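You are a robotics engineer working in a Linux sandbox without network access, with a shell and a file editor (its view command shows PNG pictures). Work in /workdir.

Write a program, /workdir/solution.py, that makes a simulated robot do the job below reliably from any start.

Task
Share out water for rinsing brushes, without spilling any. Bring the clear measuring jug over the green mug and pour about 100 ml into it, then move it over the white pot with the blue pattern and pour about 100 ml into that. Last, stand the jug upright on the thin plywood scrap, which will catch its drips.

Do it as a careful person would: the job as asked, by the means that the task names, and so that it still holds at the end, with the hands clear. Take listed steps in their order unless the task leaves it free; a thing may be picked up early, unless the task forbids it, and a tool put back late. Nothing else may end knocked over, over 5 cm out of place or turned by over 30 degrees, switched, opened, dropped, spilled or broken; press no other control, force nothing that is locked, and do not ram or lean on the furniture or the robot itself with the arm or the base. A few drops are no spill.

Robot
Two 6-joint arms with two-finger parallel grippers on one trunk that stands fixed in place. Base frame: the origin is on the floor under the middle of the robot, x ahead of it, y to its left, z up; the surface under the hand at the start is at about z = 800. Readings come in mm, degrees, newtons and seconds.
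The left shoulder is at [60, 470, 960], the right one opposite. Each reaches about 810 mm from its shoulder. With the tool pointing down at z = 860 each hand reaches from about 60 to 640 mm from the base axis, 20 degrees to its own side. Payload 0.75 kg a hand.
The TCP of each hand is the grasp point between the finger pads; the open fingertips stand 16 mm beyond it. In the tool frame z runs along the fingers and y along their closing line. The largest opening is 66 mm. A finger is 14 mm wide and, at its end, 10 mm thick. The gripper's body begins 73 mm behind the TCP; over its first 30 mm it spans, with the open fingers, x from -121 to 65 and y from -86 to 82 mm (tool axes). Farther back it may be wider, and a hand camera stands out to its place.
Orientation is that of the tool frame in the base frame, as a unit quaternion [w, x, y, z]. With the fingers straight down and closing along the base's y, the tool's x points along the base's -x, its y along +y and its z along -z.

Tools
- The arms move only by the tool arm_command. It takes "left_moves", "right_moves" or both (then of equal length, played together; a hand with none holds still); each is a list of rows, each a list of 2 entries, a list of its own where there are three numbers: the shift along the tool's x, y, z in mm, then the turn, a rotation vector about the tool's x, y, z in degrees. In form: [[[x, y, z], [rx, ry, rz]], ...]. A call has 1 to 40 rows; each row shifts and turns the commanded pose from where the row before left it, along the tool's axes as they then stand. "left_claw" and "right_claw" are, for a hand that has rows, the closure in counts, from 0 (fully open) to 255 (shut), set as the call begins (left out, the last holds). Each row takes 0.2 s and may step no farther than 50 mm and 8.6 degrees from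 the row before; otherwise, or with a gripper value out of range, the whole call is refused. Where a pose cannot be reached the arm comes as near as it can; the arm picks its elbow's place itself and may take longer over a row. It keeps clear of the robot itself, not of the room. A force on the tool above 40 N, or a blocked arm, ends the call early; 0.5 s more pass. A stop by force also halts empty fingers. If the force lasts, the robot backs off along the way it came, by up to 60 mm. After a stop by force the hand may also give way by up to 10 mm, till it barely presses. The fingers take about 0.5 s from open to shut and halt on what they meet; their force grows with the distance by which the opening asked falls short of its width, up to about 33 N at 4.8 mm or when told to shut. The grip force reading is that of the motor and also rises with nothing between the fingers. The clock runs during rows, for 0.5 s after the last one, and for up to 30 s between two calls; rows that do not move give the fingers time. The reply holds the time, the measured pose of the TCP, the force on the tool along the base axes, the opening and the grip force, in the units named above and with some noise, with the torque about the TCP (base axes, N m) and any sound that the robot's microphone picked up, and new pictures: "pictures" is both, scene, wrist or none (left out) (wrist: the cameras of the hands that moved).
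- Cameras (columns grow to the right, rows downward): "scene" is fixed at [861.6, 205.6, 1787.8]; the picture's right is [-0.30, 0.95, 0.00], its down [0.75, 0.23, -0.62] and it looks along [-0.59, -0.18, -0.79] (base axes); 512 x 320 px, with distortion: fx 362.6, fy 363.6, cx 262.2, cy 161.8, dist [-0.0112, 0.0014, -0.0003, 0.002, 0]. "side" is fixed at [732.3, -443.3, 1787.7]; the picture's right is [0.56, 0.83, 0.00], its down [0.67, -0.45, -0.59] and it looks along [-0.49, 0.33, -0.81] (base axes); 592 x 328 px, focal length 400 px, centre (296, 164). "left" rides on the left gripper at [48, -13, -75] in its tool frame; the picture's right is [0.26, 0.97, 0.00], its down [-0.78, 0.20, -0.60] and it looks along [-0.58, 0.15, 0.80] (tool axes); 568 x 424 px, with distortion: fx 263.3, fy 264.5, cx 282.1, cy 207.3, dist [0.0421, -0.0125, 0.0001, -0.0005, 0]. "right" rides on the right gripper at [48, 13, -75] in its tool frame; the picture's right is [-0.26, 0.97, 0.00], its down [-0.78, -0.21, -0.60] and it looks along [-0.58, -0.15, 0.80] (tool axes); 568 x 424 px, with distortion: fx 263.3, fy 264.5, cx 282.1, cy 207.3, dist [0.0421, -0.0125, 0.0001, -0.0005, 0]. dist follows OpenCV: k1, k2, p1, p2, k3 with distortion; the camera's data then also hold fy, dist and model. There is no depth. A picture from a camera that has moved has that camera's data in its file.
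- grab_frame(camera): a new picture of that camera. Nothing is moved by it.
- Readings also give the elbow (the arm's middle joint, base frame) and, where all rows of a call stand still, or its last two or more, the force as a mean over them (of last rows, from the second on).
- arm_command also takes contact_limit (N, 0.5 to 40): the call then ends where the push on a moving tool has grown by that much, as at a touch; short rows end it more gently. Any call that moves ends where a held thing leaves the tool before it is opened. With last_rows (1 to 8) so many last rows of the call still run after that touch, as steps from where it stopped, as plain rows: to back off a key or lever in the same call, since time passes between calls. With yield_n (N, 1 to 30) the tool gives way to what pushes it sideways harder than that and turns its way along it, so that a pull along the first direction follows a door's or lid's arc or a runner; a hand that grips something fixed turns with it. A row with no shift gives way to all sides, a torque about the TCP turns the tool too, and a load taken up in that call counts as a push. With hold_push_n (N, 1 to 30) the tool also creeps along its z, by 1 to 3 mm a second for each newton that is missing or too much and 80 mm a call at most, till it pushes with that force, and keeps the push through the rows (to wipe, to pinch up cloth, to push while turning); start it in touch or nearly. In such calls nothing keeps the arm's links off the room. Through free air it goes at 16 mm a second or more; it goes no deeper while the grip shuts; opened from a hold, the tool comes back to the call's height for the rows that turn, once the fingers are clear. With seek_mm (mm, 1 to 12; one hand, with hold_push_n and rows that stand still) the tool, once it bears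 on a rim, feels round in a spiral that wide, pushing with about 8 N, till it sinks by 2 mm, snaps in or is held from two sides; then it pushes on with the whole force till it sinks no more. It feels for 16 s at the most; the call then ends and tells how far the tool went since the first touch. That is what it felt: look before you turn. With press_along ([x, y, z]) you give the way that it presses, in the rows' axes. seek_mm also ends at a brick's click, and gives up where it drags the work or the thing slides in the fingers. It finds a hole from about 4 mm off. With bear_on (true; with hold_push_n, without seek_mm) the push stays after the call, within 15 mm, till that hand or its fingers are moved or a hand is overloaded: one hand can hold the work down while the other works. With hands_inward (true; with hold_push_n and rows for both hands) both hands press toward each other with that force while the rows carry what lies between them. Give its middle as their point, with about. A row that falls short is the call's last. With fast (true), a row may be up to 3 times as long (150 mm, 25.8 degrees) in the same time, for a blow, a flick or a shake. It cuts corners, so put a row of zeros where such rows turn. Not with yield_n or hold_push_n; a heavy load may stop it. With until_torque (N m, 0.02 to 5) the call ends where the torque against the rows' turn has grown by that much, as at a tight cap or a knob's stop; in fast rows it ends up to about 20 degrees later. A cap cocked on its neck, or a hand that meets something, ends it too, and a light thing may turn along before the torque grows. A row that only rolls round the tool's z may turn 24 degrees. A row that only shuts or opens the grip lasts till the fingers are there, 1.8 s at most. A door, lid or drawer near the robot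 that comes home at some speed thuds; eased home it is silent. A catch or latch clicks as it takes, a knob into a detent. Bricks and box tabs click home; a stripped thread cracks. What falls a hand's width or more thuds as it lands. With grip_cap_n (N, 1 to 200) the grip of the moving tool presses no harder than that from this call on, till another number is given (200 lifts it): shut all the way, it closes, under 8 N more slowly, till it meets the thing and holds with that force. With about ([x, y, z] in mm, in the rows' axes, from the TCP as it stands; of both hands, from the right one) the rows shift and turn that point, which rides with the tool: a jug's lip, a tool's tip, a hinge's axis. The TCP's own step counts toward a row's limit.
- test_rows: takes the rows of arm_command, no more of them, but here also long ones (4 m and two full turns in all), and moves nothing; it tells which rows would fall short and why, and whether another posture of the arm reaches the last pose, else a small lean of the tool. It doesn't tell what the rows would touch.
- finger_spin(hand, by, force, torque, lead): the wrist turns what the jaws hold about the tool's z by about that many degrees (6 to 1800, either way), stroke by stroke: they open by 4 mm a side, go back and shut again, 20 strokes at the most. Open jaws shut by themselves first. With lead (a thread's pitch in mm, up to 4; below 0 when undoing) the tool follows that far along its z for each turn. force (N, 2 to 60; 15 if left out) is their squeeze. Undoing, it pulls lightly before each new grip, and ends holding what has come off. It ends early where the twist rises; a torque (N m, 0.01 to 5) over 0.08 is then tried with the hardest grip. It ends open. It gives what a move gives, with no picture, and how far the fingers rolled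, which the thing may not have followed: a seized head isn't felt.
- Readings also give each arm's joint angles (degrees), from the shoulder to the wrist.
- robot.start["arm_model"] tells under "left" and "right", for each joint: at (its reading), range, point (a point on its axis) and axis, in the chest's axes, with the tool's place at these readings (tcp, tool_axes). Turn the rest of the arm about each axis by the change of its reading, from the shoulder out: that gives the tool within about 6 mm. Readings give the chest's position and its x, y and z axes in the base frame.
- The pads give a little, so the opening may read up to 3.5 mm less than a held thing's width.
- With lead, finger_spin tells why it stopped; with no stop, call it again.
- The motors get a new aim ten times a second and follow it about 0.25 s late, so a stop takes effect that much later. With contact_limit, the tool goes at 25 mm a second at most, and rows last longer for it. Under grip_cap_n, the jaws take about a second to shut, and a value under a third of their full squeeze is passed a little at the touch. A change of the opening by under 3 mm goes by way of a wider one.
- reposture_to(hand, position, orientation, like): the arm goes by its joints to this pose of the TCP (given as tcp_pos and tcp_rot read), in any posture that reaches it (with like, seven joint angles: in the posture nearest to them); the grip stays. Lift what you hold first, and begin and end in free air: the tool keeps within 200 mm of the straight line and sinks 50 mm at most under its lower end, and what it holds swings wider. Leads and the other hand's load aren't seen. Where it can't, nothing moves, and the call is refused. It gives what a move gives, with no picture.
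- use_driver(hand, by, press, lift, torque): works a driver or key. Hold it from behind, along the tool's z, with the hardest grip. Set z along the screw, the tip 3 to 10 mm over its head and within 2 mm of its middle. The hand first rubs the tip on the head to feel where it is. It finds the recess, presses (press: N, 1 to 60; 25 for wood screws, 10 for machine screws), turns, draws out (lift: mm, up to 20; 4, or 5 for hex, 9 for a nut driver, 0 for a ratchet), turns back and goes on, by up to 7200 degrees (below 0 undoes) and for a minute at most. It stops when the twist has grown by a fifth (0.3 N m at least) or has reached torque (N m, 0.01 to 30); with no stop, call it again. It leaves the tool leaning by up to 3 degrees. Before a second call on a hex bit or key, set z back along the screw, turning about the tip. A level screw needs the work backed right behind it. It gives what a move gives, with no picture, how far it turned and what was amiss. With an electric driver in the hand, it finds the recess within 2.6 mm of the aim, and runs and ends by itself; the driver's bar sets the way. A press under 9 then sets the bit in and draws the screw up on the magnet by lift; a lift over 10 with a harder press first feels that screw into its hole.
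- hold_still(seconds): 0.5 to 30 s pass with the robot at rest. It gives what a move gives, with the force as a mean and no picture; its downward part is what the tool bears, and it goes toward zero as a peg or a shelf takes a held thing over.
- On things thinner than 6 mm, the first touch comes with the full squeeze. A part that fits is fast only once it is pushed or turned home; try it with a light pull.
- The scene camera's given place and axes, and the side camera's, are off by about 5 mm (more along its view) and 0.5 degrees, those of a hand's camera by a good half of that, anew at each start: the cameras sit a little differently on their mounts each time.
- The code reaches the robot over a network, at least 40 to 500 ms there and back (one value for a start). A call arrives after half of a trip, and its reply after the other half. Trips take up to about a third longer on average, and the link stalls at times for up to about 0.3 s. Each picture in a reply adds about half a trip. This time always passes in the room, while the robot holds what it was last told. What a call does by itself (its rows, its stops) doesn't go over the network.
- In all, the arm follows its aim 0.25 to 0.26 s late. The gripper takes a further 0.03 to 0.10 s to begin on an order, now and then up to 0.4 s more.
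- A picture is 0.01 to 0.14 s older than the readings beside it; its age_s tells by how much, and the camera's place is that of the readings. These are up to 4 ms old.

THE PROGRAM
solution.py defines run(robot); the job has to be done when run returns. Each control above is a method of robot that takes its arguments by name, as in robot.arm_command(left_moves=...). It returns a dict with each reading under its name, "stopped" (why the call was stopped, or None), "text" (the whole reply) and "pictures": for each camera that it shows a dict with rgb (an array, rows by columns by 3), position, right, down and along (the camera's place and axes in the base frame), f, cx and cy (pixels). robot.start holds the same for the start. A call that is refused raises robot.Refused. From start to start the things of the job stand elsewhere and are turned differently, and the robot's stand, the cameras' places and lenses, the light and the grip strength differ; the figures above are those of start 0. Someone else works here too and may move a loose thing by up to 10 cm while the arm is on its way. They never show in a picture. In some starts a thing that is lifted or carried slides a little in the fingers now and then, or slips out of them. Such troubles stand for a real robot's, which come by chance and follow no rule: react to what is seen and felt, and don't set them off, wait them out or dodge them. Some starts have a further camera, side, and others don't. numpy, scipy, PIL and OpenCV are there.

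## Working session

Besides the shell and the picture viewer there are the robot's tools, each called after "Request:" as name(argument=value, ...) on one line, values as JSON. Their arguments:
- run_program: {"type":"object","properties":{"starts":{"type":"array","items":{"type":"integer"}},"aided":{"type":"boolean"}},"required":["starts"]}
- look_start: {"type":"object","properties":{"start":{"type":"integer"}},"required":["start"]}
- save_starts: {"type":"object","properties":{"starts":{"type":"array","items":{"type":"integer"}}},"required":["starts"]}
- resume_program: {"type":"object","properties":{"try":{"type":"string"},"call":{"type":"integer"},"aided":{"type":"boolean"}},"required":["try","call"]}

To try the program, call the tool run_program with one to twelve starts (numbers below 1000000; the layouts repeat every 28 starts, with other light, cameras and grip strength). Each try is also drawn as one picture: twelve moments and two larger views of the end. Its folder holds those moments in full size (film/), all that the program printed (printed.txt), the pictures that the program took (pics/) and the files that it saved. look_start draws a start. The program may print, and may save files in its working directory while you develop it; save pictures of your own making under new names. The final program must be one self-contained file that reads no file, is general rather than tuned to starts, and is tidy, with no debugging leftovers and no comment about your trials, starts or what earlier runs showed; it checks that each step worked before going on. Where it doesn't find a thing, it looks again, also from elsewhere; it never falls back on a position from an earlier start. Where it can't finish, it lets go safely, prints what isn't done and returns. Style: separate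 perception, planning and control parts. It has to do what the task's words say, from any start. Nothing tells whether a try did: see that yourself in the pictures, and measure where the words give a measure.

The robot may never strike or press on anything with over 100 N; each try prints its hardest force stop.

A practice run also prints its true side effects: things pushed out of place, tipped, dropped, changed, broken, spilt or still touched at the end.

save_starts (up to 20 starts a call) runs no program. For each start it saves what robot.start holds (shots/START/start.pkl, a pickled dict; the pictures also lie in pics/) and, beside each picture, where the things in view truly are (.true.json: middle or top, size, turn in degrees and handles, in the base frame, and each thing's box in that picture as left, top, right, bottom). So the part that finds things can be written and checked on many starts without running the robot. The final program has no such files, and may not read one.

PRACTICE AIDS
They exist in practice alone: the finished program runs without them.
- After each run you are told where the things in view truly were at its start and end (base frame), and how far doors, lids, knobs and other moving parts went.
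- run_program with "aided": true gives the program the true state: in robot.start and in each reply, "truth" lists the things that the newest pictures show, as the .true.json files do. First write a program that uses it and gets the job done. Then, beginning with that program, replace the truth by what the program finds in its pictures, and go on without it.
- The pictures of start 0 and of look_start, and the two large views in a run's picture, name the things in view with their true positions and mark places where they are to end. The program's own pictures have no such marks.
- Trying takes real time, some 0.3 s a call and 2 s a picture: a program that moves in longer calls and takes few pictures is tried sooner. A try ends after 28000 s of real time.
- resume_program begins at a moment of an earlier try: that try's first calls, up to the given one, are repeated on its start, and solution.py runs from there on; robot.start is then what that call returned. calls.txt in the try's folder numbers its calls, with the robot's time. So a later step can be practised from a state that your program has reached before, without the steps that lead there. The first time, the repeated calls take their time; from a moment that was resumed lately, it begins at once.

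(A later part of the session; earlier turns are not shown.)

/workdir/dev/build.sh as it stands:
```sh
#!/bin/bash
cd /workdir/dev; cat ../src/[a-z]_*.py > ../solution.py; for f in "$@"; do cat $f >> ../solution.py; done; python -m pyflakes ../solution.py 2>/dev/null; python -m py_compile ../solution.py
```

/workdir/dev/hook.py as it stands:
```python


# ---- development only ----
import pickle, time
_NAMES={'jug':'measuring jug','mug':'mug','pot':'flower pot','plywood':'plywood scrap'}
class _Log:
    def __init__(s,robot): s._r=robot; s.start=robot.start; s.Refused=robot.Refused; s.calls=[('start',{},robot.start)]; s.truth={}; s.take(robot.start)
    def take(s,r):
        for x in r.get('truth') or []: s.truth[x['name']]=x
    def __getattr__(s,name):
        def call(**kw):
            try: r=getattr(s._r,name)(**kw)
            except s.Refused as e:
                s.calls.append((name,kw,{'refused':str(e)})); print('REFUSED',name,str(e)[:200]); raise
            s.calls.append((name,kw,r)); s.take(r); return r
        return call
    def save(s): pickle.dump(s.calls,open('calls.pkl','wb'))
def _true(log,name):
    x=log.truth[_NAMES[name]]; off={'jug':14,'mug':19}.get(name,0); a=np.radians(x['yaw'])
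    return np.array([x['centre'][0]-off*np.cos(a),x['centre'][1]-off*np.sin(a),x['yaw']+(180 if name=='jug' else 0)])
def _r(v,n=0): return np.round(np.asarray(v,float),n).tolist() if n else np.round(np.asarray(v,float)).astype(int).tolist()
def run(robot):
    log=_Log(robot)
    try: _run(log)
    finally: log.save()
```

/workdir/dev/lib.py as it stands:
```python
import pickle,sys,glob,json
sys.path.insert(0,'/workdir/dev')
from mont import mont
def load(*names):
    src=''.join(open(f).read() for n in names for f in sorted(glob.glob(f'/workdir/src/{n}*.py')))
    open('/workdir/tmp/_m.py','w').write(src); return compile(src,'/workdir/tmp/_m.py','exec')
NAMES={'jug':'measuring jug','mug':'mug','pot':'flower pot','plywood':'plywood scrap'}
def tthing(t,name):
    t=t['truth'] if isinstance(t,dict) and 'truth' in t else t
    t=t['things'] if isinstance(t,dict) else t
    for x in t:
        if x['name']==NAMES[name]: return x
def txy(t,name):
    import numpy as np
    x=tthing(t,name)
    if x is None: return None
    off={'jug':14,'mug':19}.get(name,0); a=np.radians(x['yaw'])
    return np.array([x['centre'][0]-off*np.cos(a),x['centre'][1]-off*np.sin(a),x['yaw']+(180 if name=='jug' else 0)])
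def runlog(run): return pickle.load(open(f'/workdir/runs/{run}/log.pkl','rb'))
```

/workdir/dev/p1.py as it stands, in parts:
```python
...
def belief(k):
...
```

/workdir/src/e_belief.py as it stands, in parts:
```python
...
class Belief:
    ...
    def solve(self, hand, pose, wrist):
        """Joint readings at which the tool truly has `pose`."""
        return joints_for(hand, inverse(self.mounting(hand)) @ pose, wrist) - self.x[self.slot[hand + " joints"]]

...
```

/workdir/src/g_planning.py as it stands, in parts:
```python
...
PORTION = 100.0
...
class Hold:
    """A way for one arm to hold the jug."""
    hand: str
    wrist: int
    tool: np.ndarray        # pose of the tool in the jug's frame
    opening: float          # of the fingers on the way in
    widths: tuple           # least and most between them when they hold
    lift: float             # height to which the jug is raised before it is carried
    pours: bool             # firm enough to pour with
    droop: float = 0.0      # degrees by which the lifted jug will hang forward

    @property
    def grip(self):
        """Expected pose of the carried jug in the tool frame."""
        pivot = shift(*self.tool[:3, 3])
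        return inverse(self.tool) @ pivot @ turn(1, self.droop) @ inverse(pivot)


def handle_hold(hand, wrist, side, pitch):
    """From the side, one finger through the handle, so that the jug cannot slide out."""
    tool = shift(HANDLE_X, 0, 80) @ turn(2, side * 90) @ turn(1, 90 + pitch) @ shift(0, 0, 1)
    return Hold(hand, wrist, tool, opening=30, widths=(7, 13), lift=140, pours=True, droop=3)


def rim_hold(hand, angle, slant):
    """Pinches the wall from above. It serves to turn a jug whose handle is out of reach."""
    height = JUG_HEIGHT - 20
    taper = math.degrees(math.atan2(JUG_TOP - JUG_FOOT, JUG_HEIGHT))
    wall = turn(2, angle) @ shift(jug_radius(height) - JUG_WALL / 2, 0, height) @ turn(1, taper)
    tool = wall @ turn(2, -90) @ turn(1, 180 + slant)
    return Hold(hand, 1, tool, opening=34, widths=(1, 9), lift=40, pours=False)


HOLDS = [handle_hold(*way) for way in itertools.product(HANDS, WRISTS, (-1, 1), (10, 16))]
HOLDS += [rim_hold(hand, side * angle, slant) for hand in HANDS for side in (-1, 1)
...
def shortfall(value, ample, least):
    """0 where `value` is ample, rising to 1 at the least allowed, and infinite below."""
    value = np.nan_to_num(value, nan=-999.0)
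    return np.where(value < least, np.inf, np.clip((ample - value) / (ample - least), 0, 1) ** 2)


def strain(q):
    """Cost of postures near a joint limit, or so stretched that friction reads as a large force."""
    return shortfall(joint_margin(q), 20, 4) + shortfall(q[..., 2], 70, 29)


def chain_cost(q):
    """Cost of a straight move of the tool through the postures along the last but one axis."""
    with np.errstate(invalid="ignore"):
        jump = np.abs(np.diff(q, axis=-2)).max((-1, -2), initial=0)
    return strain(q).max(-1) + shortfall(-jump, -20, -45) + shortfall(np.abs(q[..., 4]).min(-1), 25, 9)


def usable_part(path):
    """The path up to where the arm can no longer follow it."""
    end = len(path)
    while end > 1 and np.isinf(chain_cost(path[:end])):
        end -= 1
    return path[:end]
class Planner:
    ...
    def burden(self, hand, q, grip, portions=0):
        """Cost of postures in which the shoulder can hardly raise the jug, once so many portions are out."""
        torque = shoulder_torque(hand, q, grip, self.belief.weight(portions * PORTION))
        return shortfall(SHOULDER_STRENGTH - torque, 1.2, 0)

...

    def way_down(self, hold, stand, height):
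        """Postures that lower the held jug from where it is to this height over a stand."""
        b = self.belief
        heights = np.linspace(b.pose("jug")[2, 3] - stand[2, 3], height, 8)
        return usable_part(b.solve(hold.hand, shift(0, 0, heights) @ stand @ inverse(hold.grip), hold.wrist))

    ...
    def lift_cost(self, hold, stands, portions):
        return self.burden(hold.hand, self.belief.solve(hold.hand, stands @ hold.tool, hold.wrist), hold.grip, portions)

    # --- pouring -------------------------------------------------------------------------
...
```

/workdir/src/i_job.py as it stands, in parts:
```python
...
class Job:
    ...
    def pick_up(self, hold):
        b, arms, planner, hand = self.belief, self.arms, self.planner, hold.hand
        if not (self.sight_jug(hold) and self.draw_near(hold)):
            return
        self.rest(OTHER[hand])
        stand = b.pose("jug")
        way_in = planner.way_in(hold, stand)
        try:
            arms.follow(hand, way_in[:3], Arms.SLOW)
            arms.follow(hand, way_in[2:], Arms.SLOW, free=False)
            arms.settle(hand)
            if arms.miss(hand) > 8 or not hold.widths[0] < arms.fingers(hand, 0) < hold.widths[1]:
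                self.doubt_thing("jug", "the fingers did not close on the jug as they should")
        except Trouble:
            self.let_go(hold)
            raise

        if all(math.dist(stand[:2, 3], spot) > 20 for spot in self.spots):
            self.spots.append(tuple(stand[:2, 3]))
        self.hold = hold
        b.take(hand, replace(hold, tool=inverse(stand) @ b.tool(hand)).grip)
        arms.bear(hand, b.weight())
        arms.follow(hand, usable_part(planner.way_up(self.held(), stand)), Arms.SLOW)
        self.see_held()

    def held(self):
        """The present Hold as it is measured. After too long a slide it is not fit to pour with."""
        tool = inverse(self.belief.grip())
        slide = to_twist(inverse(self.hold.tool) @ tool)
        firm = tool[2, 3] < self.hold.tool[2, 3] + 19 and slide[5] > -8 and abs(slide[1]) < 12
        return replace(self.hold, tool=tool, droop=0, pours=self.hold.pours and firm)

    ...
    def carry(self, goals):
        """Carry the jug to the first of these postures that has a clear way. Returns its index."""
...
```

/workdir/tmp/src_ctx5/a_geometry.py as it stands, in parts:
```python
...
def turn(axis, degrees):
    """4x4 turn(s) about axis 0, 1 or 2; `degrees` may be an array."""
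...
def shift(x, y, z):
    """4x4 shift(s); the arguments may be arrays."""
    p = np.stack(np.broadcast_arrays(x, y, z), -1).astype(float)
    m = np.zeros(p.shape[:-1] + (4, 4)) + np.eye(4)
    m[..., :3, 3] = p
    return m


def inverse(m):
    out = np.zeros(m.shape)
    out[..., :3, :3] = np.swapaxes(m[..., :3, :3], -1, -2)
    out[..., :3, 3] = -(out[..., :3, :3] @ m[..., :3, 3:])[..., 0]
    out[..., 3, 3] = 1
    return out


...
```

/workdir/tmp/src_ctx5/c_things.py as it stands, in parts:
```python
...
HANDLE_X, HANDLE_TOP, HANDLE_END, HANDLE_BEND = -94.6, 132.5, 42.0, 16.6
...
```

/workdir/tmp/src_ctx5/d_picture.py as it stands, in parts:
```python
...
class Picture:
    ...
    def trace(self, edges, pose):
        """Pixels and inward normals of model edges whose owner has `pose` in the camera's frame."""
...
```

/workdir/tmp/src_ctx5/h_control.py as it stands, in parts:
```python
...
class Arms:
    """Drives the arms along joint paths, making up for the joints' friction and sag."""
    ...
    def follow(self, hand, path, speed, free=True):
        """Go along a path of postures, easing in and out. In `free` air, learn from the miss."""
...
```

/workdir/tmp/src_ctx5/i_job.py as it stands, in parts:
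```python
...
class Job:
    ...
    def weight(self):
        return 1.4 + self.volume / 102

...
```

```bash
cd /workdir; cp -r src tmp/src_ctx6; python - <<'E'
import re
p='src/g_planning.py'; s=open(p).read()
s=s.replace('''    droop: float = 0.0      # degrees by which the lifted jug will hang forward
''','''    risk: float             # cost, for each newton lifted, of the jug twisting in the fingers
    droop: float = 0.0      # degrees by which the lifted jug will hang forward
''')
s=s.replace('''    """From the side, one finger through the handle, so that the jug cannot slide out."""
    tool = shift(HANDLE_X, 0, 80) @ turn(2, side * 90) @ turn(1, 90 + pitch) @ shift(0, 0, 1)
    return Hold(hand, wrist, tool, opening=30, widths=(7, 13), lift=140, pours=True, droop=3)
''','''    """From the side, one finger through the handle. Slanted pads bear the jug's leverage better."""
    tool = shift(HANDLE_X, 0, 79) @ turn(2, side * 90) @ turn(1, 90 + pitch) @ shift(0, 0, 1)
    return Hold(hand, wrist, tool, opening=30, widths=(7, 13), lift=140, pours=True,
                risk=(28 - pitch) / 45, droop=3)
''')
s=s.replace("widths=(1, 9), lift=40, pours=False)","widths=(1, 9), lift=40, pours=False, risk=0)")
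s=s.replace("(-1, 1), (10, 16))]","(-1, 1), (16, 22, 28))]")
s=s.replace('''def chain_cost(q):
    """Cost of a straight move of the tool through the postures along the last but one axis."""
    with np.errstate(invalid="ignore"):
        jump = np.abs(np.diff(q, axis=-2)).max((-1, -2), initial=0)
    return strain(q).max(-1) + shortfall(-jump, -20, -45) + shortfall(np.abs(q[..., 4]).min(-1), 25, 9)


def usable_part(path):
    """The path up to where the arm can no longer follow it."""
    end = len(path)
    while end > 1 and np.isinf(chain_cost(path[:end])):
''','''def chain_cost(q, least_bend=9):
    """Cost of a straight move of the tool through the postures along the last but one axis."""
    with np.errstate(invalid="ignore"):
        jump = np.abs(np.diff(q, axis=-2)).max((-1, -2), initial=0)
    return strain(q).max(-1) + shortfall(-jump, -20, -45) + shortfall(np.abs(q[..., 4]).min(-1), 25, least_bend)


def usable_part(path, least_bend=9):
    """The path up to where the arm can no longer follow it, or the wrist gets straighter than `least_bend`."""
    end = len(path)
    while end > 1 and np.isinf(chain_cost(path[:end], least_bend)):
''')
s=s.replace('''    def way_down(self, hold, stand, height):''','''    def rise(self, hold, stand):
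        """The way up from a stand, as far as the wrist stays well bent."""
        way_up = self.way_up(hold, stand)
        return way_up[:max(3, len(usable_part(way_up, 14)))]

    def way_down(self, hold, stand, height):''')
s=s.replace("        return usable_part(b.solve(hold.hand, shift(0, 0, heights) @ stand @ inverse(hold.grip), hold.wrist))",
"        return usable_part(b.solve(hold.hand, shift(0, 0, heights) @ stand @ inverse(hold.grip), hold.wrist), 3)")
s=s.replace('''        return self.burden(hold.hand, self.belief.solve(hold.hand, stands @ hold.tool, hold.wrist), hold.grip, portions)
''','''        """Cost of taking up the jug's weight at each stand, once so many portions are out."""
        q = self.belief.solve(hold.hand, stands @ hold.tool, hold.wrist)
        return self.burden(hold.hand, q, hold.grip, portions) + hold.risk * self.belief.weight(portions * PORTION)
''')
open(p,'w').write(s)
p='src/i_job.py'; s=open(p).read()
s=s.replace('''        arms.follow(hand, usable_part(planner.way_up(self.held(), stand)), Arms.SLOW)
''','''        rise = usable_part(planner.rise(self.held(), stand), 3)
        arms.follow(hand, rise[:2], Arms.GENTLE)
        arms.follow(hand, rise, Arms.SLOW)
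''')
open(p,'w').write(s)
E
grep -n "way_up" src/i_job.py
```

```text
396:        way_up = usable_part(planner.way_up(self.held(), stand))
397:        self.carry(way_up[:1:-1])
400:        self.arrive(np.vstack([planner.way_in(self.held(), stand)[:1], way_up[::-2], way_up[2]]), beside, *places)
505:                    self.carry(usable_part(self.planner.way_up(self.held(), stand))[:1:-1])
```

```bash
cd /workdir; python - <<'E'
p='src/g_planning.py'; s=open(p).read()
s=s.replace('''        way_up = self.way_up(hold, stand)
        return way_up[:max''','''        way_up = usable_part(self.way_up(hold, stand), 3)
        return way_up[:max''')
open(p,'w').write(s)
p='src/i_job.py'; s=open(p).read()
s=s.replace("rise = usable_part(planner.rise(self.held(), stand), 3)","rise = planner.rise(self.held(), stand)")
s=s.replace('''        way_up = usable_part(planner.way_up(self.held(), stand))
        self.carry(way_up[:1:-1])''','''        rise = planner.rise(self.held(), stand)
        self.carry(rise[:1:-1])''')
s=s.replace("way_up[::-2], way_up[2]]","rise[::-2], rise[2]]")
s=s.replace("self.carry(usable_part(self.planner.way_up(self.held(), stand))[:1:-1])","self.carry(self.planner.rise(self.held(), stand)[:1:-1])")
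open(p,'w').write(s)
E
cd dev; time python p1.py "[(16,22,28),(16,28),(20,28)]"
```

```text
(16, 22, 28) inf 0 legs 55 cost 3.92
    0:2.8 rH28mp | 1:2.3 rH22mp | 2:3.4 rH16mp | 3:8.6 rR,rH28mp,lH28 | 4:6.1 rH22mp,lH28 | 5:2.9 rH28mp | 6:4.9 rH28,lH28m,rH28p | 7:3.8 rH22mp,lH28 | 8:4.9 rH28,lH28m,rH28p | 9:3.0 rH28mp,lH28 | 10:5.6 rR,rH28mp | 11:2.9 lH28m,rH28p | 12:5.0 rH28,lH28m,rH28p | 13:7.4 rR,lH28m,rH28p | 14:1.3 rH28mp | 15:3.8 rH22mp,lH28 | 16:2.9 lH28m,rH28p | 17:2.1 rH22mp | 18:5.0 rH28,lH28m,rH28p | 19:1.4 rH28mp | 20:3.1 rH28mp,lH28 | 21:3.4 rH16mp | 22:7.2 rH28,lH28m,rH28p,lH28 | 23:4.5 rH28mp,lH22 | 24:4.5 rH22mp,lH28 | 25:1.4 rH28mp | 26:4.9 rH28,lH28m,rH28p | 27:0.9 rH28mp
(16, 28) inf 0 legs 55 cost 4.0
    0:2.8 rH28mp | 1:2.4 rH16mp | 2:3.4 rH16mp | 3:8.6 rR,rH28mp,lH28 | 4:6.8 rH16mp,lH28 | 5:2.9 rH28mp | 6:4.9 rH28,lH28m,rH28p | 7:3.9 rH28mp,lH28 | 8:4.9 rH28,lH28m,rH28p | 9:3.0 rH28mp,lH28 | 10:5.6 rR,rH28mp | 11:2.9 lH28m,rH28p | 12:5.0 rH28,lH28m,rH28p | 13:7.4 rR,lH28m,rH28p | 14:1.3 rH28mp | 15:4.1 rH16mp,lH28 | 16:2.9 lH28m,rH28p | 17:2.3 rH28mp | 18:5.0 rH28,lH28m,rH28p | 19:1.4 rH28mp | 20:3.1 rH28mp,lH28 | 21:3.4 rH16mp | 22:7.2 rH28,lH28m,rH28p,lH28 | 23:4.6 rH28mp,lH28 | 24:5.0 rH16mp,lH28 | 25:1.4 rH28mp | 26:4.9 rH28,lH28m,rH28p | 27:0.9 rH28mp
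(20, 28) inf 0 legs 59 cost 4.09
    0:2.8 rH28mp | 1:2.3 rH20mp | 2:5.2 rH28,lH28m,rH28p | 3:8.6 rR,rH28mp,lH28 | 4:6.9 rH20mp,lH28 | 5:2.9 rH28mp | 6:4.9 rH28,lH28m,rH28p | 7:3.9 rH20mp,lH28 | 8:4.9 rH28,lH28m,rH28p | 9:3.0 rH28mp,lH28 | 10:5.6 rR,rH28mp | 11:2.9 lH28m,rH28p | 12:5.0 rH28,lH28m,rH28p | 13:7.4 rR,lH28m,rH28p | 14:1.3 rH28mp | 15:3.8 rH20mp,lH28 | 16:2.9 lH28m,rH28p | 17:2.1 rH20mp | 18:5.0 rH28,lH28m,rH28p | 19:1.4 rH28mp | 20:3.1 rH28mp,lH28 | 21:5.0 rH28,lH28m,rH28p | 22:7.2 rH28,lH28m,rH28p,lH28 | 23:4.5 rH28mp,lH20 | 24:4.7 rH20mp,lH28 | 25:1.4 rH28mp | 26:4.9 rH28,lH28m,rH28p | 27:0.9 rH28mp
real	1m56.562s
user	1m55.036s
sys	0m1.576s
```

```bash
cd /workdir; dev/build.sh hook.py y1.py; df -h /workdir | tail -1; du -sh runs
```

```text
/dev/vda        252G  3.3G   78G   5% /
1.7G	runs
```

Request:
run_program(starts=[64,57,58,90,67,72,74,75], aided=true)

```text
start 64: the program ran to its end; ended at 607 s after 268 calls; force stops 0; side effects: none; picture: runs/034_start64/film.png
truly, at the start (base frame, mm): measuring jug middle [444.0, -99.0, 872.0], turned -141.0 degrees; mug middle [496.0, 207.0, 847.0], turned -153.0 degrees; flower pot middle [464.0, -382.0, 863.0], turned -158.0 degrees; plywood scrap middle [310.0, 145.0, 803.0], turned -75.0 degrees
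truly, at the end (base frame, mm): measuring jug middle [297.0, 139.0, 878.0], turned -165.0 degrees; mug middle [496.0, 207.0, 847.0], turned -153.0 degrees; flower pot middle [464.0, -382.0, 863.0], turned -158.0 degrees; plywood scrap middle [310.0, 145.0, 803.0], turned -75.0 degrees
truly, parts that move: measuring tape slides from 0 (shut) to 50 (open) mm: 44 at the start, 44 to 50 on the way, 50 at the end; measuring tape hook slides from 0 (shut) to 50 (open) mm: 50 at the start, 50 to 50 on the way, 50 at the end
The mug has had about 94 ml.
The pot has had about 97 ml.
The jug stands on the plywood.
DBG t 607.4 calls 269 cpu 56

start 57: the program ran to its end; ended at 361 s after 144 calls; force stops 0; side effects: none; picture: runs/034_start57/film.png
truly, at the start (base frame, mm): measuring jug middle [457.0, -185.0, 872.0], turned 104.0 degrees; mug middle [504.0, 59.0, 847.0], turned -69.0 degrees; flower pot middle [416.0, -515.0, 863.0], turned 177.0 degrees; plywood scrap middle [336.0, 112.0, 803.0], turned 89.0 degrees; spray bottle middle [590.0, 630.0, 935.0], turned -80.0 degrees; sponge middle [600.0, 456.0, 816.0]; sanding block middle [600.0, 351.0, 815.0], turned -172.0 degrees; glue bottle middle [690.0, 651.0, 887.0], turned -170.0 degrees; beeswax block middle [710.0, 541.0, 811.0], turned -168.0 degrees
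truly, at the end (base frame, mm): measuring jug middle [328.0, 107.0, 878.0], turned -150.0 degrees; mug middle [504.0, 59.0, 847.0], turned -69.0 degrees; flower pot middle [416.0, -515.0, 863.0], turned 177.0 degrees; plywood scrap middle [336.0, 112.0, 803.0], turned 89.0 degrees
truly, parts that move: measuring tape hook slides from 0 (shut) to 50 (open) mm: 50 at the start, 50 to 50 on the way, 50 at the end; measuring tape slides from 0 (shut) to 50 (open) mm: 50 at the start, 44 to 50 on the way, 50 at the end; spray bottle trigger turns from 0 (shut) to 20 (open) degrees: -0 at the start, -0 to -0 on the way, -0 at the end; tape release button slides from 0 (shut) to 3 (open) mm: -0 at the start, -0 to -0 on the way, -0 at the end
The mug has had about 101 ml.
The pot has had about 120 ml.
The jug stands on the plywood.
DBG t 360.9 calls 145 cpu 34

start 58: the program ran to its end; ended at 339 s after 128 calls; force stops 0; side effects: none; picture: runs/034_start58/film.png
truly, at the start (base frame, mm): measuring jug middle [462.0, -87.0, 872.0], turned 121.0 degrees; mug middle [421.0, 134.0, 847.0], turned -80.0 degrees; flower pot middle [377.0, -433.0, 863.0], turned 90.0 degrees; plywood scrap middle [298.0, 170.0, 803.0], turned -90.0 degrees
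truly, at the end (base frame, mm): measuring jug middle [284.0, 164.0, 878.0], turned -150.0 degrees; mug middle [421.0, 134.0, 847.0], turned -80.0 degrees; flower pot middle [377.0, -433.0, 863.0], turned 90.0 degrees; plywood scrap middle [298.0, 170.0, 803.0], turned -90.0 degrees
truly, parts that move: measuring tape hook slides from 0 (shut) to 50 (open) mm: 50 at the start, 50 to 50 on the way, 50 at the end; measuring tape slides from 0 (shut) to 50 (open) mm: 50 at the start, 44 to 50 on the way, 50 at the end; spray bottle trigger turns from 0 (shut) to 20 (open) degrees: -0 at the start, -0 to -0 on the way, -0 at the end
The mug has had about 94 ml.
The pot has had about 99 ml.
The jug stands on the plywood.
DBG t 338.4 calls 129 cpu 32

start 90: the program ran to its end; ended at 508 s after 204 calls; force stops 0; side effects: none; picture: runs/034_start90/film.png
truly, at the start (base frame, mm): measuring jug middle [393.0, -169.0, 872.0], turned -125.0 degrees; mug middle [500.0, 182.0, 847.0], turned 113.0 degrees; flower pot middle [502.0, -383.0, 863.0], turned -178.0 degrees; plywood scrap middle [313.0, 163.0, 803.0], turned 114.0 degrees
truly, at the end (base frame, mm): measuring jug middle [302.0, 163.0, 878.0], turned -166.0 degrees; mug middle [500.0, 182.0, 847.0], turned 113.0 degrees; flower pot middle [502.0, -383.0, 863.0], turned -178.0 degrees; plywood scrap middle [313.0, 163.0, 803.0], turned 114.0 degrees
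truly, parts that move: measuring tape slides from 0 (shut) to 50 (open) mm: 50 at the start, 44 to 50 on the way, 50 at the end; measuring tape hook slides from 0 (shut) to 50 (open) mm: 50 at the start, 50 to 50 on the way, 50 at the end
The mug has had about 98 ml.
The pot has had about 99 ml.
The jug stands on the plywood.
DBG t 507.4 calls 205 cpu 44

start 67: the program ran to its end; ended at 617 s after 233 calls; force stops 0; side effects: none; picture: runs/034_start67/film.png
truly, at the start (base frame, mm): measuring jug middle [309.0, -61.0, 872.0], turned 100.0 degrees; mug middle [510.0, 73.0, 847.0], turned -50.0 degrees; flower pot middle [517.0, -347.0, 863.0], turned 82.0 degrees; plywood scrap middle [324.0, 154.0, 803.0], turned -64.0 degrees
truly, at the end (base frame, mm): measuring jug middle [328.0, 139.0, 878.0], turned -75.0 degrees; mug middle [510.0, 73.0, 847.0], turned -50.0 degrees; flower pot middle [517.0, -347.0, 863.0], turned 82.0 degrees; plywood scrap middle [324.0, 154.0, 803.0], turned -64.0 degrees
truly, parts that move: measuring tape slides from 0 (shut) to 50 (open) mm: 50 at the start, 44 to 50 on the way, 50 at the end; measuring tape hook slides from 0 (shut) to 50 (open) mm: 50 at the start, 50 to 50 on the way, 50 at the end
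Trying again, because the jug's lip was not seen over the pot.
The mug has had about 96 ml.
The pot has had about 100 ml.
The jug stands on the plywood.
DBG t 616.8 calls 234 cpu 47

start 72: the program ran to its end; ended at 429 s after 165 calls; force stops 0; side effects: none; picture: runs/034_start72/film.png
truly, at the start (base frame, mm): measuring jug middle [338.0, -43.0, 872.0], turned 77.0 degrees; mug middle [493.0, 86.0, 847.0], turned -104.0 degrees; flower pot middle [467.0, -394.0, 863.0], turned -40.0 degrees; plywood scrap middle [333.0, 205.0, 803.0], turned -83.0 degrees
truly, at the end (base frame, mm): measuring jug middle [321.0, 200.0, 878.0], turned -165.0 degrees; mug middle [493.0, 86.0, 847.0], turned -104.0 degrees; flower pot middle [467.0, -394.0, 863.0], turned -40.0 degrees; plywood scrap middle [333.0, 205.0, 803.0], turned -83.0 degrees
truly, parts that move: measuring tape slides from 0 (shut) to 50 (open) mm: 50 at the start, 44 to 50 on the way, 50 at the end; measuring tape hook slides from 0 (shut) to 50 (open) mm: 50 at the start, 50 to 50 on the way, 50 at the end; spray bottle trigger turns from 0 (shut) to 20 (open) degrees: -0 at the start, -0 to -0 on the way, -0 at the end
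The mug has had about 99 ml.
The pot has had about 107 ml.
The jug stands on the plywood.
DBG t 429.1 calls 166 cpu 38

start 74: the program ran to its end; ended at 702 s after 272 calls; force stops 0; side effects: none; picture: runs/034_start74/film.png
truly, at the start (base frame, mm): measuring jug middle [370.0, -91.0, 872.0], turned -82.0 degrees; mug middle [486.0, 133.0, 847.0], turned 161.0 degrees; flower pot middle [338.0, -432.0, 863.0], turned 71.0 degrees; plywood scrap middle [322.0, 118.0, 803.0], turned -80.0 degrees
truly, at the end (base frame, mm): measuring jug middle [313.0, 109.0, 878.0], turned -150.0 degrees; mug middle [486.0, 133.0, 847.0], turned 161.0 degrees; flower pot middle [338.0, -432.0, 863.0], turned 71.0 degrees; plywood scrap middle [322.0, 118.0, 803.0], turned -80.0 degrees
truly, parts that move: measuring tape slides from 0 (shut) to 50 (open) mm: 50 at the start, 0 to 50 on the way, 50 at the end; measuring tape hook slides from 0 (shut) to 50 (open) mm: 50 at the start, 50 to 50 on the way, 50 at the end
Trying again, because there is no clear way to carry the jug.
The mug has had about 101 ml.
The pot has had about 100 ml.
The jug stands on the plywood.
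DBG t 702.1 calls 273 cpu 51

start 75: the program ran to its end; ended at 320 s after 134 calls; force stops 0; side effects: none; picture: runs/034_start75/film.png
truly, at the start (base frame, mm): measuring jug middle [329.0, -145.0, 872.0], turned -118.0 degrees; mug middle [520.0, 56.0, 847.0], turned 58.0 degrees; flower pot middle [432.0, -378.0, 863.0], turned -139.0 degrees; plywood scrap middle [337.0, 65.0, 803.0], turned 170.0 degrees; spray bottle middle [564.0, 665.0, 935.0], turned -80.0 degrees; sponge middle [574.0, 490.0, 816.0]; sanding block middle [574.0, 385.0, 815.0], turned -172.0 degrees
truly, at the end (base frame, mm): measuring jug middle [331.0, 51.0, 878.0], turned -105.0 degrees; mug middle [520.0, 56.0, 847.0], turned 58.0 degrees; flower pot middle [432.0, -378.0, 863.0], turned -139.0 degrees; plywood scrap middle [337.0, 65.0, 803.0], turned 170.0 degrees
truly, parts that move: measuring tape slides from 0 (shut) to 50 (open) mm: 50 at the start, 44 to 50 on the way, 50 at the end; measuring tape hook slides from 0 (shut) to 50 (open) mm: 50 at the start, 50 to 50 on the way, 50 at the end
The mug has had about 94 ml.
The pot has had about 102 ml.
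The jug stands on the plywood.
DBG t 320.3 calls 135 cpu 34
```

```bash
cd /workdir; grep -v "obs \(scene\|side\|left\|right\) [^|]*$" runs/034_start57/trace.txt | cut -c1-220 | sed -n '12,200p'
```

```text
  20           water 306
  21 t=   56   post(right,[jug],f) -> True [0s]
  22           water 292
  23 t=   61   post(right,[jug],f) -> True [0s]
  24           water 306
  25 t=   66 next_leg([mug,pot],[[461.2,-202.1]],None,f) -> Leg(rHw1#22,['mug', 'pot'],[337, 111, 806, 30],plywood) [1s]
  25 t=   66 pick_up(rHw1#22) [2s] slide=[2, 0, -6, -1, 0, -1] w=10.5
  25 t=   66   sight_jug(rHw1#22) -> True [0s]
  25 t=   66     post(right,[jug],f) -> True [0s]
  30 t=   80   draw_near(rHw1#22) -> True [1s]
  52           obs side mug:0.87/97 plywood:0.91/70 pot:0.96/80 jug:0.9/110 | lean 2.4 true 2 err [1, -2, -1] slid [1, 0, -2, 0, 1, -1]
  53 t=  122 next_leg([mug,pot],[[461.6,-201.6]],rHw1#held,f) -> Leg(rHw1#held,['mug', 'pot'],[338, 112, 806, 30],plywood) [1s]
  53 t=  122 serve(mug) [9s] slide=[4, 1, -2, -1, -1, -1] w=9.6
  53 t=  122   carry(a(2, 6)) -> 0 [0s]
  55 t=  136   arrive(a(6, 6),mug) [1s]
  55 t=  136     post(left,[jug,mug],f,a(6, 6)) -> True [1s]
  58             obs side mug:0.85/97 plywood:0.69/64 pot:0.95/81 jug:0.81/100 | lean 1.5 true 2 err [1, -1, 0] slid [2, 1, -1, 1, 0, -1]
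  59 t=  141   pour(mug,0,0.0) -> 64.2 [5s] vol=207 poured={'mug': 99, 'pot': 0}
  59 t=  141     tip(mug,0,0,51.9,[22,4.0]) [0s]
  60 t=  148     take_aim(mug,0,51.9) [1s] slide=[3, 1, -2, -2, -1, -2] w=9.9
  62               obs side mug:0.87/97 plywood:0.76/63 pot:0.97/80 jug:0.8/95 | lean 48.0 true 48 err [1, -1, 0] slid [-1, 0, 4, -1, -1, 0]
  63 t=  149       tip(mug,0,51.9,51.9,[8,1.8]) [0s]
  66               obs side mug:0.86/97 plywood:0.75/63 pot:0.97/80 jug:0.84/92 | lean 51.4 true 52 err [1, -1, 0] slid [0, 0, 1, 0, 0, 0]
  67 t=  154     tip(mug,0,51.9,55.9,[8,1.8]) [0s]
  68 t=  158     tip(mug,0,55.9,63.3,[3,0.7]) [0s]
  72             obs side mug:0.87/97 pot:0.99/79 jug:0.82/85 | lean 63.2 true 63 err [1, -2, 1] slid [1, 0, 1, -1, -1, 0]
  73 t=  166     tip(mug,0,63.3,64.3,[3,0.7]) [0s]
  77             obs side mug:0.88/97 plywood:0.63/63 pot:0.99/79 jug:0.79/85 | lean 64.2 true 64 err [2, -1, 0] slid [0, 0, 0, 0, 0, 0]
  78 t=  177     tip(mug,0,64.3,51.9,[22,4.0]) [0s]
  80 t=  184     upright(a(21, 6)) [0s]
  83 t=  193   gauge() [2s] vol=206 poured={'mug': 101, 'pot': 0}
  83             obs left mug:0.82/77 plywood:0.81/52 pot:0.74/53 jug:0.92/76 | lean 4.2 true 4 err [1, -1, 0] slid [0, 0, -1, 1, 2, 0]
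  83             water 192
  84 t=  194     carry(a(14, 6)) -> 0 [0s]
  86 t=  202     post(left,[jug],f) -> True [0s]
  87             obs left mug:0.76/34 jug:0.76/137 | lean 0.1 true 0 err [1, -1, 0] slid [0, 0, 0, 0, -1, 0]
  87             water 206
  88 t=  208 next_leg([pot],[[461.6,-201.6]],rHw1#held,f) -> Leg(rHw1#held,['pot'],[337, 112, 806, 30],plywood) [1s]
  88 t=  208 serve(pot) [5s] slide=[2, 0, -2, -3, -1, -2] w=9.3
  88 t=  208   carry(a(3, 6)) -> 0 [0s]
  90 t=  222   arrive(a(6, 6),pot) [1s]
  90 t=  222     post(left,[jug,pot],f,a(6, 6)) -> True [0s]
  95             obs side mug:0.87/97 plywood:0.91/70 pot:0.96/80 jug:0.83/96 | lean 1.3 true 1 err [0, -2, -1] slid [0, -1, 0, -4, 1, 0]
  96 t=  233   pour(pot,320,0.0) -> 72.3 [3s] vol=103 poured={'mug': 101, 'pot': 103}
  96 t=  233     tip(pot,320,0,58.3,[22,4.0]) [0s]
  97 t=  239     take_aim(pot,320,58.3) [0s] slide=[2, 0, -1, -5, 1, -1] w=9.5
  99               obs side mug:0.87/97 plywood:0.91/70 pot:0.92/77 jug:0.8/99 | lean 57.7 true 58 err [1, -2, -2] slid [-1, 0, 1, 0, 1, 0]
 100 t=  240     tip(pot,320,58.3,62.3,[8,1.8]) [0s]
 101 t=  244     tip(pot,320,62.3,71.1,[3,0.7]) [0s]
 105             obs side mug:0.86/97 plywood:0.91/70 pot:0.97/77 jug:0.61/93 | lean 71.1 true 72 err [1, -2, -2] slid [0, 0, 0, 0, 0, 0]
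 106 t=  254     tip(pot,320,71.1,72.1,[3,0.7]) [0s]
 110             obs side mug:0.86/97 plywood:0.91/70 pot:0.95/77 jug:0.65/92 | lean 72.3 true 73 err [1, -3, -3] slid [0, 0, 0, 0, 0, 0]
 111 t=  263     tip(pot,320,72.1,58.3,[22,4.0]) [0s]
 113 t=  269     upright(a(21, 6)) [0s]
 116 t=  277   gauge() [1s] vol=86 poured={'mug': 101, 'pot': 120}
 116             obs left pot:0.88/51 jug:0.83/108 | lean 1.3 true 1 err [1, -3, -2] slid [0, 0, -1, 0, 0, 1]
 116             water 86
 117 t=  278     carry(a(14, 6)) -> 0 [0s]
 121 t=  292     post(left,[jug],f) -> True [0s]
 122             obs left jug:0.77/133 | lean 1.6 true 2 err [-1, -2, -1] slid [0, 0, -1, 3, -1, -1]
 122             water 84
 123 t=  298 next_leg([],[[461.6,-201.6]],rHw1#held,f) -> Leg(rHw1#held,[],[337, 112, 806, 30],plywood) [1s]
 123 t=  298 set_down([337, 112, 806, 30]) [3s]
 123 t=  298   carry(a(6, 6)) -> 0 [0s]
 125 t=  312   arrive(a(6, 6),plywood,mug,pot,plywood) [2s]
 125 t=  312     post(left,[jug,plywood],f,a(6, 6)) -> True [1s]
 128             obs side mug:0.85/97 plywood:0.81/70 pot:0.97/81 jug:0.64/89 | lean 0.4 true 1 err [0, -2, 0] slid [1, 0, 0, 0, 0, 0]
 129 t=  318   lower([337, 112, 806, 30],plywood) [1s]
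 132             obs side mug:0.87/97 plywood:0.87/70 pot:0.98/79 jug:0.65/89 | lean 1.1 true 1 err [0, -1, 0] slid [0, 0, -1, 2, 0, 0]
 137 t=  337     let_go(rHw1#held) [0s]
 139 t=  342 inspect(jug) -> True [1s]
 139 t=  342   post(left,[jug],f) -> True [0s]
 144 t=  357 withdraw() [0s]
```

View /workdir/runs/034_start74/film.png

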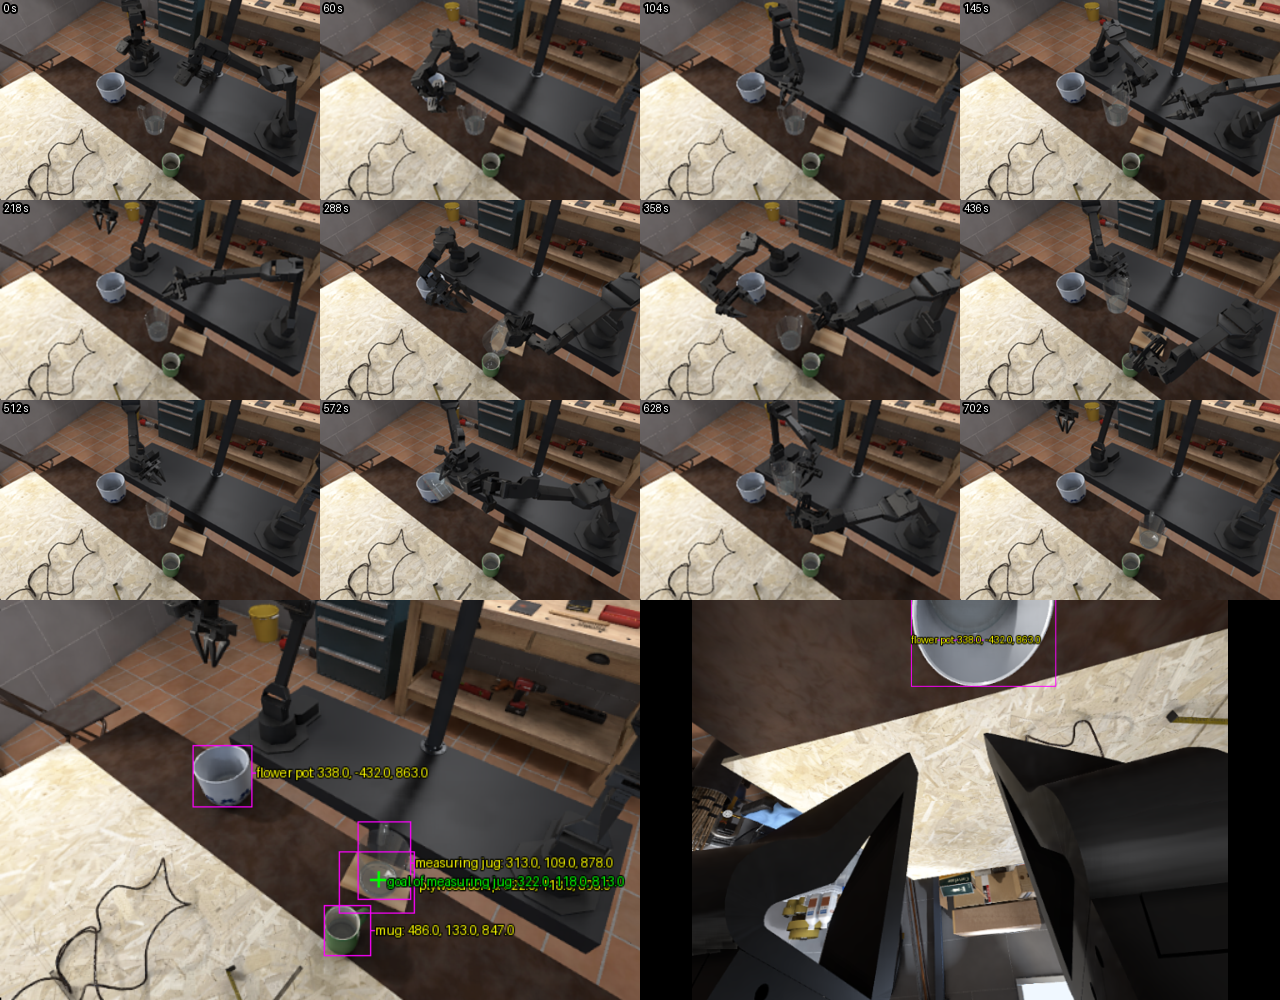

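```bash
cd /workdir; cat > dev/tr.sh <<'E'
#!/bin/bash
# tr.sh RUN [from] [to]: condensed trace
awk -v a=${2:-0} -v b=${3:-9999} '$1>=a && $1<=b' /workdir/runs/$1/trace.txt | grep -v "obs \(scene\|side\|left\|right\) [^|M]*$" | sed 's/ \[[0-9]*s\]//; s/  */ /g; s/mug:[0-9.\/]* //; s/plywood:[0-9.\/]* //; s/pot:[0-9.\/]* //' | cut -c1-200
E
chmod +x dev/tr.sh; grep -n "!!" runs/034_start67/trace.txt runs/034_start74/trace.txt | cut -c1-200; dev/tr.sh 034_start67 135 175
```

```text
runs/034_start67/trace.txt:102: 119 t=  302 serve(pot) !! Trouble: the jug's lip was not seen over the pot [1s] slide=[-1, -1, -4, -4, 1, -9] w=9.5
runs/034_start67/trace.txt:109: 128 t=  330   pour(pot,340,0.0) !! Trouble: the jug's lip was not seen over the pot [1s] vol=211 poured={'mug': 96, 'pot': 0}
runs/034_start67/trace.txt:111: 129 t=  337     take_aim(pot,340,58.0) !! Trouble: the jug's lip was not seen over the pot [0s] slide=[-1, -1, -4, -4, 1, -9] w=9.5
runs/034_start74/trace.txt:134: 169 t=  419 serve(pot) !! Trouble: there is no clear way to carry the jug [0s] slide=[2, -1, -2, 1, -1, -2] w=9.4
runs/034_start74/trace.txt:135: 169 t=  419   carry(a(8, 6)) !! Trouble: there is no clear way to carry the jug [0s]
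 137 t= 363 arrive(a(6, 6),plywood,mug,pot,plywood)
 137 t= 363 post(left,[jug,plywood],f,a(6, 6)) -> True
 140 obs left jug:0.98/49 MISSED pot
 142 obs side jug:0.85/110 | lean 2.9 true 2 err [5, 6, 2] slid [-1, 2, -1, -4, -1, -2]
 143 t= 374 lower([360, 5, 800, 60],plywood)
 146 obs side jug:0.84/108 | lean 0.7 true 1 err [5, 5, 0] slid [0, -1, 0, -1, 0, -1]
 150 t= 392 let_go(rHw1#held-nopour)
 152 t= 398 inspect(jug) -> True
 152 t= 398 post(left,[jug],f) -> True
 159 t= 416 next_leg([pot],[[316.1,-71.6],[330.0,-86.3]],None,f) -> Leg(rHw1#20,['pot'],[331, 156, 806, 105],plywood)
 159 t= 416 pick_up(rHw1#20) slide=[-1, -1, 2, 4, -1, -3] w=9.5
 159 t= 416 sight_jug(rHw1#20) -> True
 159 t= 416 post(right,[jug],f) -> True
 163 t= 430 draw_near(rHw1#20) -> True
 168 obs right MISSED jug
 173 obs right MISSED jug
```

```bash
cd /workdir; dev/tr.sh 034_start67 88 137; dev/tr.sh 034_start67 175 240 | head -24; echo; dev/tr.sh 034_start74 130 215
```

```text
 91 t= 240 let_go(lHw1#held)
 93 t= 246 inspect(jug) -> True
 93 t= 246 post(right,[jug],f) -> True
 97 t= 258 next_leg([pot],[[316.1,-71.6]],None,f) -> Leg(rHw1#23,['pot'],[331, 156, 806, 15],plywood)
 97 t= 258 pick_up(rHw1#23) slide=[0, -1, -4, -2, 3, -4] w=9.2
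 97 t= 258 sight_jug(rHw1#23) -> True
 97 t= 258 post(right,[jug],f) -> True
 99 t= 264 draw_near(rHw1#23) -> True
 118 obs side jug:0.88/108 | lean 1.0 true 1 err [3, 1, -4] slid [-1, -1, 0, -2, 2, -4]
 119 t= 302 next_leg([pot],[[316.1,-71.6],[330.0,-86.3]],rHw1#held,f) -> Leg(rHw1#held,['pot'],[330, 156, 806, 15],plywood)
 119 t= 302 serve(pot) !! Trouble: the jug's lip was not seen over the pot slide=[-1, -1, -4, -4, 1, -9] w=9.5
 119 t= 302 carry(a(4, 6)) -> 0
 121 t= 317 arrive(a(6, 6),pot)
 121 t= 317 post(left,[jug,pot],f,a(6, 6)) -> True
 127 obs side jug:0.93/108 | lean 1.1 true 1 err [6, 4, -1] slid [0, 0, 0, 2, -2, -2]
 128 t= 330 pour(pot,340,0.0) !! Trouble: the jug's lip was not seen over the pot vol=211 poured={'mug': 96, 'pot': 0}
 128 t= 330 tip(pot,340,0,58.0,[22,4.0])
 129 t= 337 take_aim(pot,340,58.0) !! Trouble: the jug's lip was not seen over the pot slide=[-1, -1, -4, -4, 1, -9] w=9.5
 131 obs side jug:0.88/96 | lean 57.6 true 57 err [8, 5, -1] slid [-1, 0, 0, -3, 0, -3]
 132 t= 338 upright(a(21, 6))
 133 t= 345 next_leg([pot],[[316.1,-71.6],[330.0,-86.3]],rHw1#held-nopour,f) -> Leg(rHw1#held-nopour,[],[360, 5, 800, 60],spot)
 133 t= 345 set_down([360, 5, 800, 60])
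 133 t= 345 carry(a(6, 6)) -> 0
 137 t= 363 arrive(a(6, 6),plywood,mug,pot,plywood)
 137 t= 363 post(left,[jug,plywood],f,a(6, 6)) -> True
 182 obs side jug:0.71/111 | lean 1.3 true 1 err [6, 5, 1] slid [1, -1, -1, 2, -1, -3]
 183 t= 470 next_leg([pot],[[316.1,-71.6],[330.0,-86.3],[361.6,5.9]],rHw1#held,f) -> Leg(rHw1#held,['pot'],[330, 156, 806, 105],plywood)
 183 t= 470 serve(pot) slide=[1, 0, 4, -9, -2, -11] w=9.6
 183 t= 470 carry(a(4, 6)) -> 0
 184 t= 480 arrive(a(6, 6),pot)
 184 t= 480 post(left,[jug,pot],f,a(6, 6)) -> True
 187 obs side jug:0.89/108 | lean 1.1 true 1 err [5, 4, -1] slid [0, 0, 1, -5, 1, -2]
 188 t= 486 pour(pot,60,0.0) -> 71.1 vol=117 poured={'mug': 96, 'pot': 95}
 188 t= 486 tip(pot,60,0,58.0,[22,4.0])
 189 t= 493 take_aim(pot,60,58.0) slide=[0, 0, 3, -4, -1, -6] w=9.6
 191 obs side jug:0.87/92 | lean 57.6 true 58 err [6, 8, 0] slid [1, 0, 0, -3, 0, -1]
 192 t= 494 tip(pot,60,58.0,62.0,[8,1.8])
 193 t= 499 tip(pot,60,62.0,70.6,[3,0.7])
 197 obs side jug:0.93/78 | lean 70.2 true 70 err [6, 6, -2] slid [0, 0, 0, -2, 0, -1]
 198 t= 508 tip(pot,60,70.6,71.6,[3,0.7])
 202 obs side jug:0.96/76 | lean 71.1 true 72 err [5, 5, -3] slid [0, 0, 0, -1, -1, 0]
 203 t= 517 tip(pot,60,71.6,58.0,[22,4.0])
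 205 t= 524 upright(a(21, 6))
 208 t= 533 gauge() vol=111 poured={'mug': 96, 'pot': 100}
 208 t= 533 carry(a(14, 6)) -> 0
 210 t= 544 post(left,[jug],f) -> True
 211 obs left jug:0.7/114 | lean 1.1 true 1 err [6, 6, 0] slid [0, 1, 1, -3, 0, -3]
 211 water 105
 212 t= 550 next_leg([],[[316.1,-71.6],[330.0,-86.3],[361.6,5.9]],rHw1#held-nopour,f) -> Leg(rHw1#held-nopour,[],[330, 156, 806, 105],plywood)

 130 obs side jug:0.82/89 | lean 0.4 true 1 err [3, -1, 0] slid [-1, 0, 0, 0, 1, 1]
 131 t= 330 lower([450, -40, 800, 0],mug)
 134 obs side jug:0.89/61 | lean 0.2 true 0 err [3, -1, 1] slid [1, 0, 1, 1, 0, 0]
 138 t= 349 let_go(lHw1#held)
 140 t= 355 inspect(jug) -> True
 140 t= 355 post(right,[jug],f) -> True
 144 t= 368 next_leg([pot],[[370.2,-77.5],[389.7,-39.7]],None,f) -> Leg(rHw-1#17,['pot'],[325, 114, 806, 15],plywood)
 144 t= 368 pick_up(rHw-1#17) slide=[2, -1, -2, 1, -1, -2] w=9.4
 144 t= 368 sight_jug(rHw-1#17) -> True
 144 t= 368 post(right,[jug],f) -> True
 146 t= 373 draw_near(rHw-1#17) -> True
 168 obs side jug:0.95/88 | lean 0.7 true 1 err [2, -1, 0] slid [1, -1, 1, 1, 1, -1]
 169 t= 419 next_leg([pot],[[370.2,-77.5],[389.7,-39.7],[450.5,-40.4]],rHw-1#held,f) -> Leg(rHw-1#held,['pot'],[325, 115, 806, 15],plywood)
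 169 t= 419 serve(pot) !! Trouble: there is no clear way to carry the jug slide=[2, -1, -2, 1, -1, -2] w=9.4
 169 t= 419 carry(a(8, 6)) !! Trouble: there is no clear way to carry the jug
 169 t= 419 next_leg([pot],[[370.2,-77.5],[389.7,-39.7],[450.5,-40.4]],rHw-1#held,f) -> Leg(rHw-1#held,[],[330, -85, 800, 0],spot)
 169 t= 419 set_down([330, -85, 800, 0])
 169 t= 419 carry(a(6, 6)) -> 0
 170 t= 427 arrive(a(6, 6),plywood,mug,pot,plywood)
 170 t= 427 post(left,[jug,plywood],f,a(6, 6)) -> True
 172 obs left jug:0.88/60 MISSED mug pot
 174 obs side jug:0.92/85 | lean 1.0 true 0 err [2, 0, 0] slid [0, 1, 0, 0, 1, -1]
 175 t= 436 lower([330, -85, 800, 0],plywood)
 178 obs side jug:0.93/91 | lean 0.6 true 1 err [3, 0, 0] slid [0, 0, 0, 1, 1, 1]
 182 t= 454 let_go(rHw-1#held)
 184 t= 461 inspect(jug) -> True
 184 t= 461 post(right,[jug],f) -> True
 195 t= 492 next_leg([pot],[[370.2,-77.5],[389.7,-39.7],[450.5,-40.4]],None,f) -> Leg(rHw-1#16,['pot'],[325, 115, 806, 30],plywood)
 195 t= 492 pick_up(rHw-1#16) slide=[2, 0, -3, 0, -1, 2] w=9.4
 195 t= 492 sight_jug(rHw-1#16) -> True
 195 t= 492 post(right,[jug],f) -> True
 197 t= 498 draw_near(rHw-1#16) -> True
```

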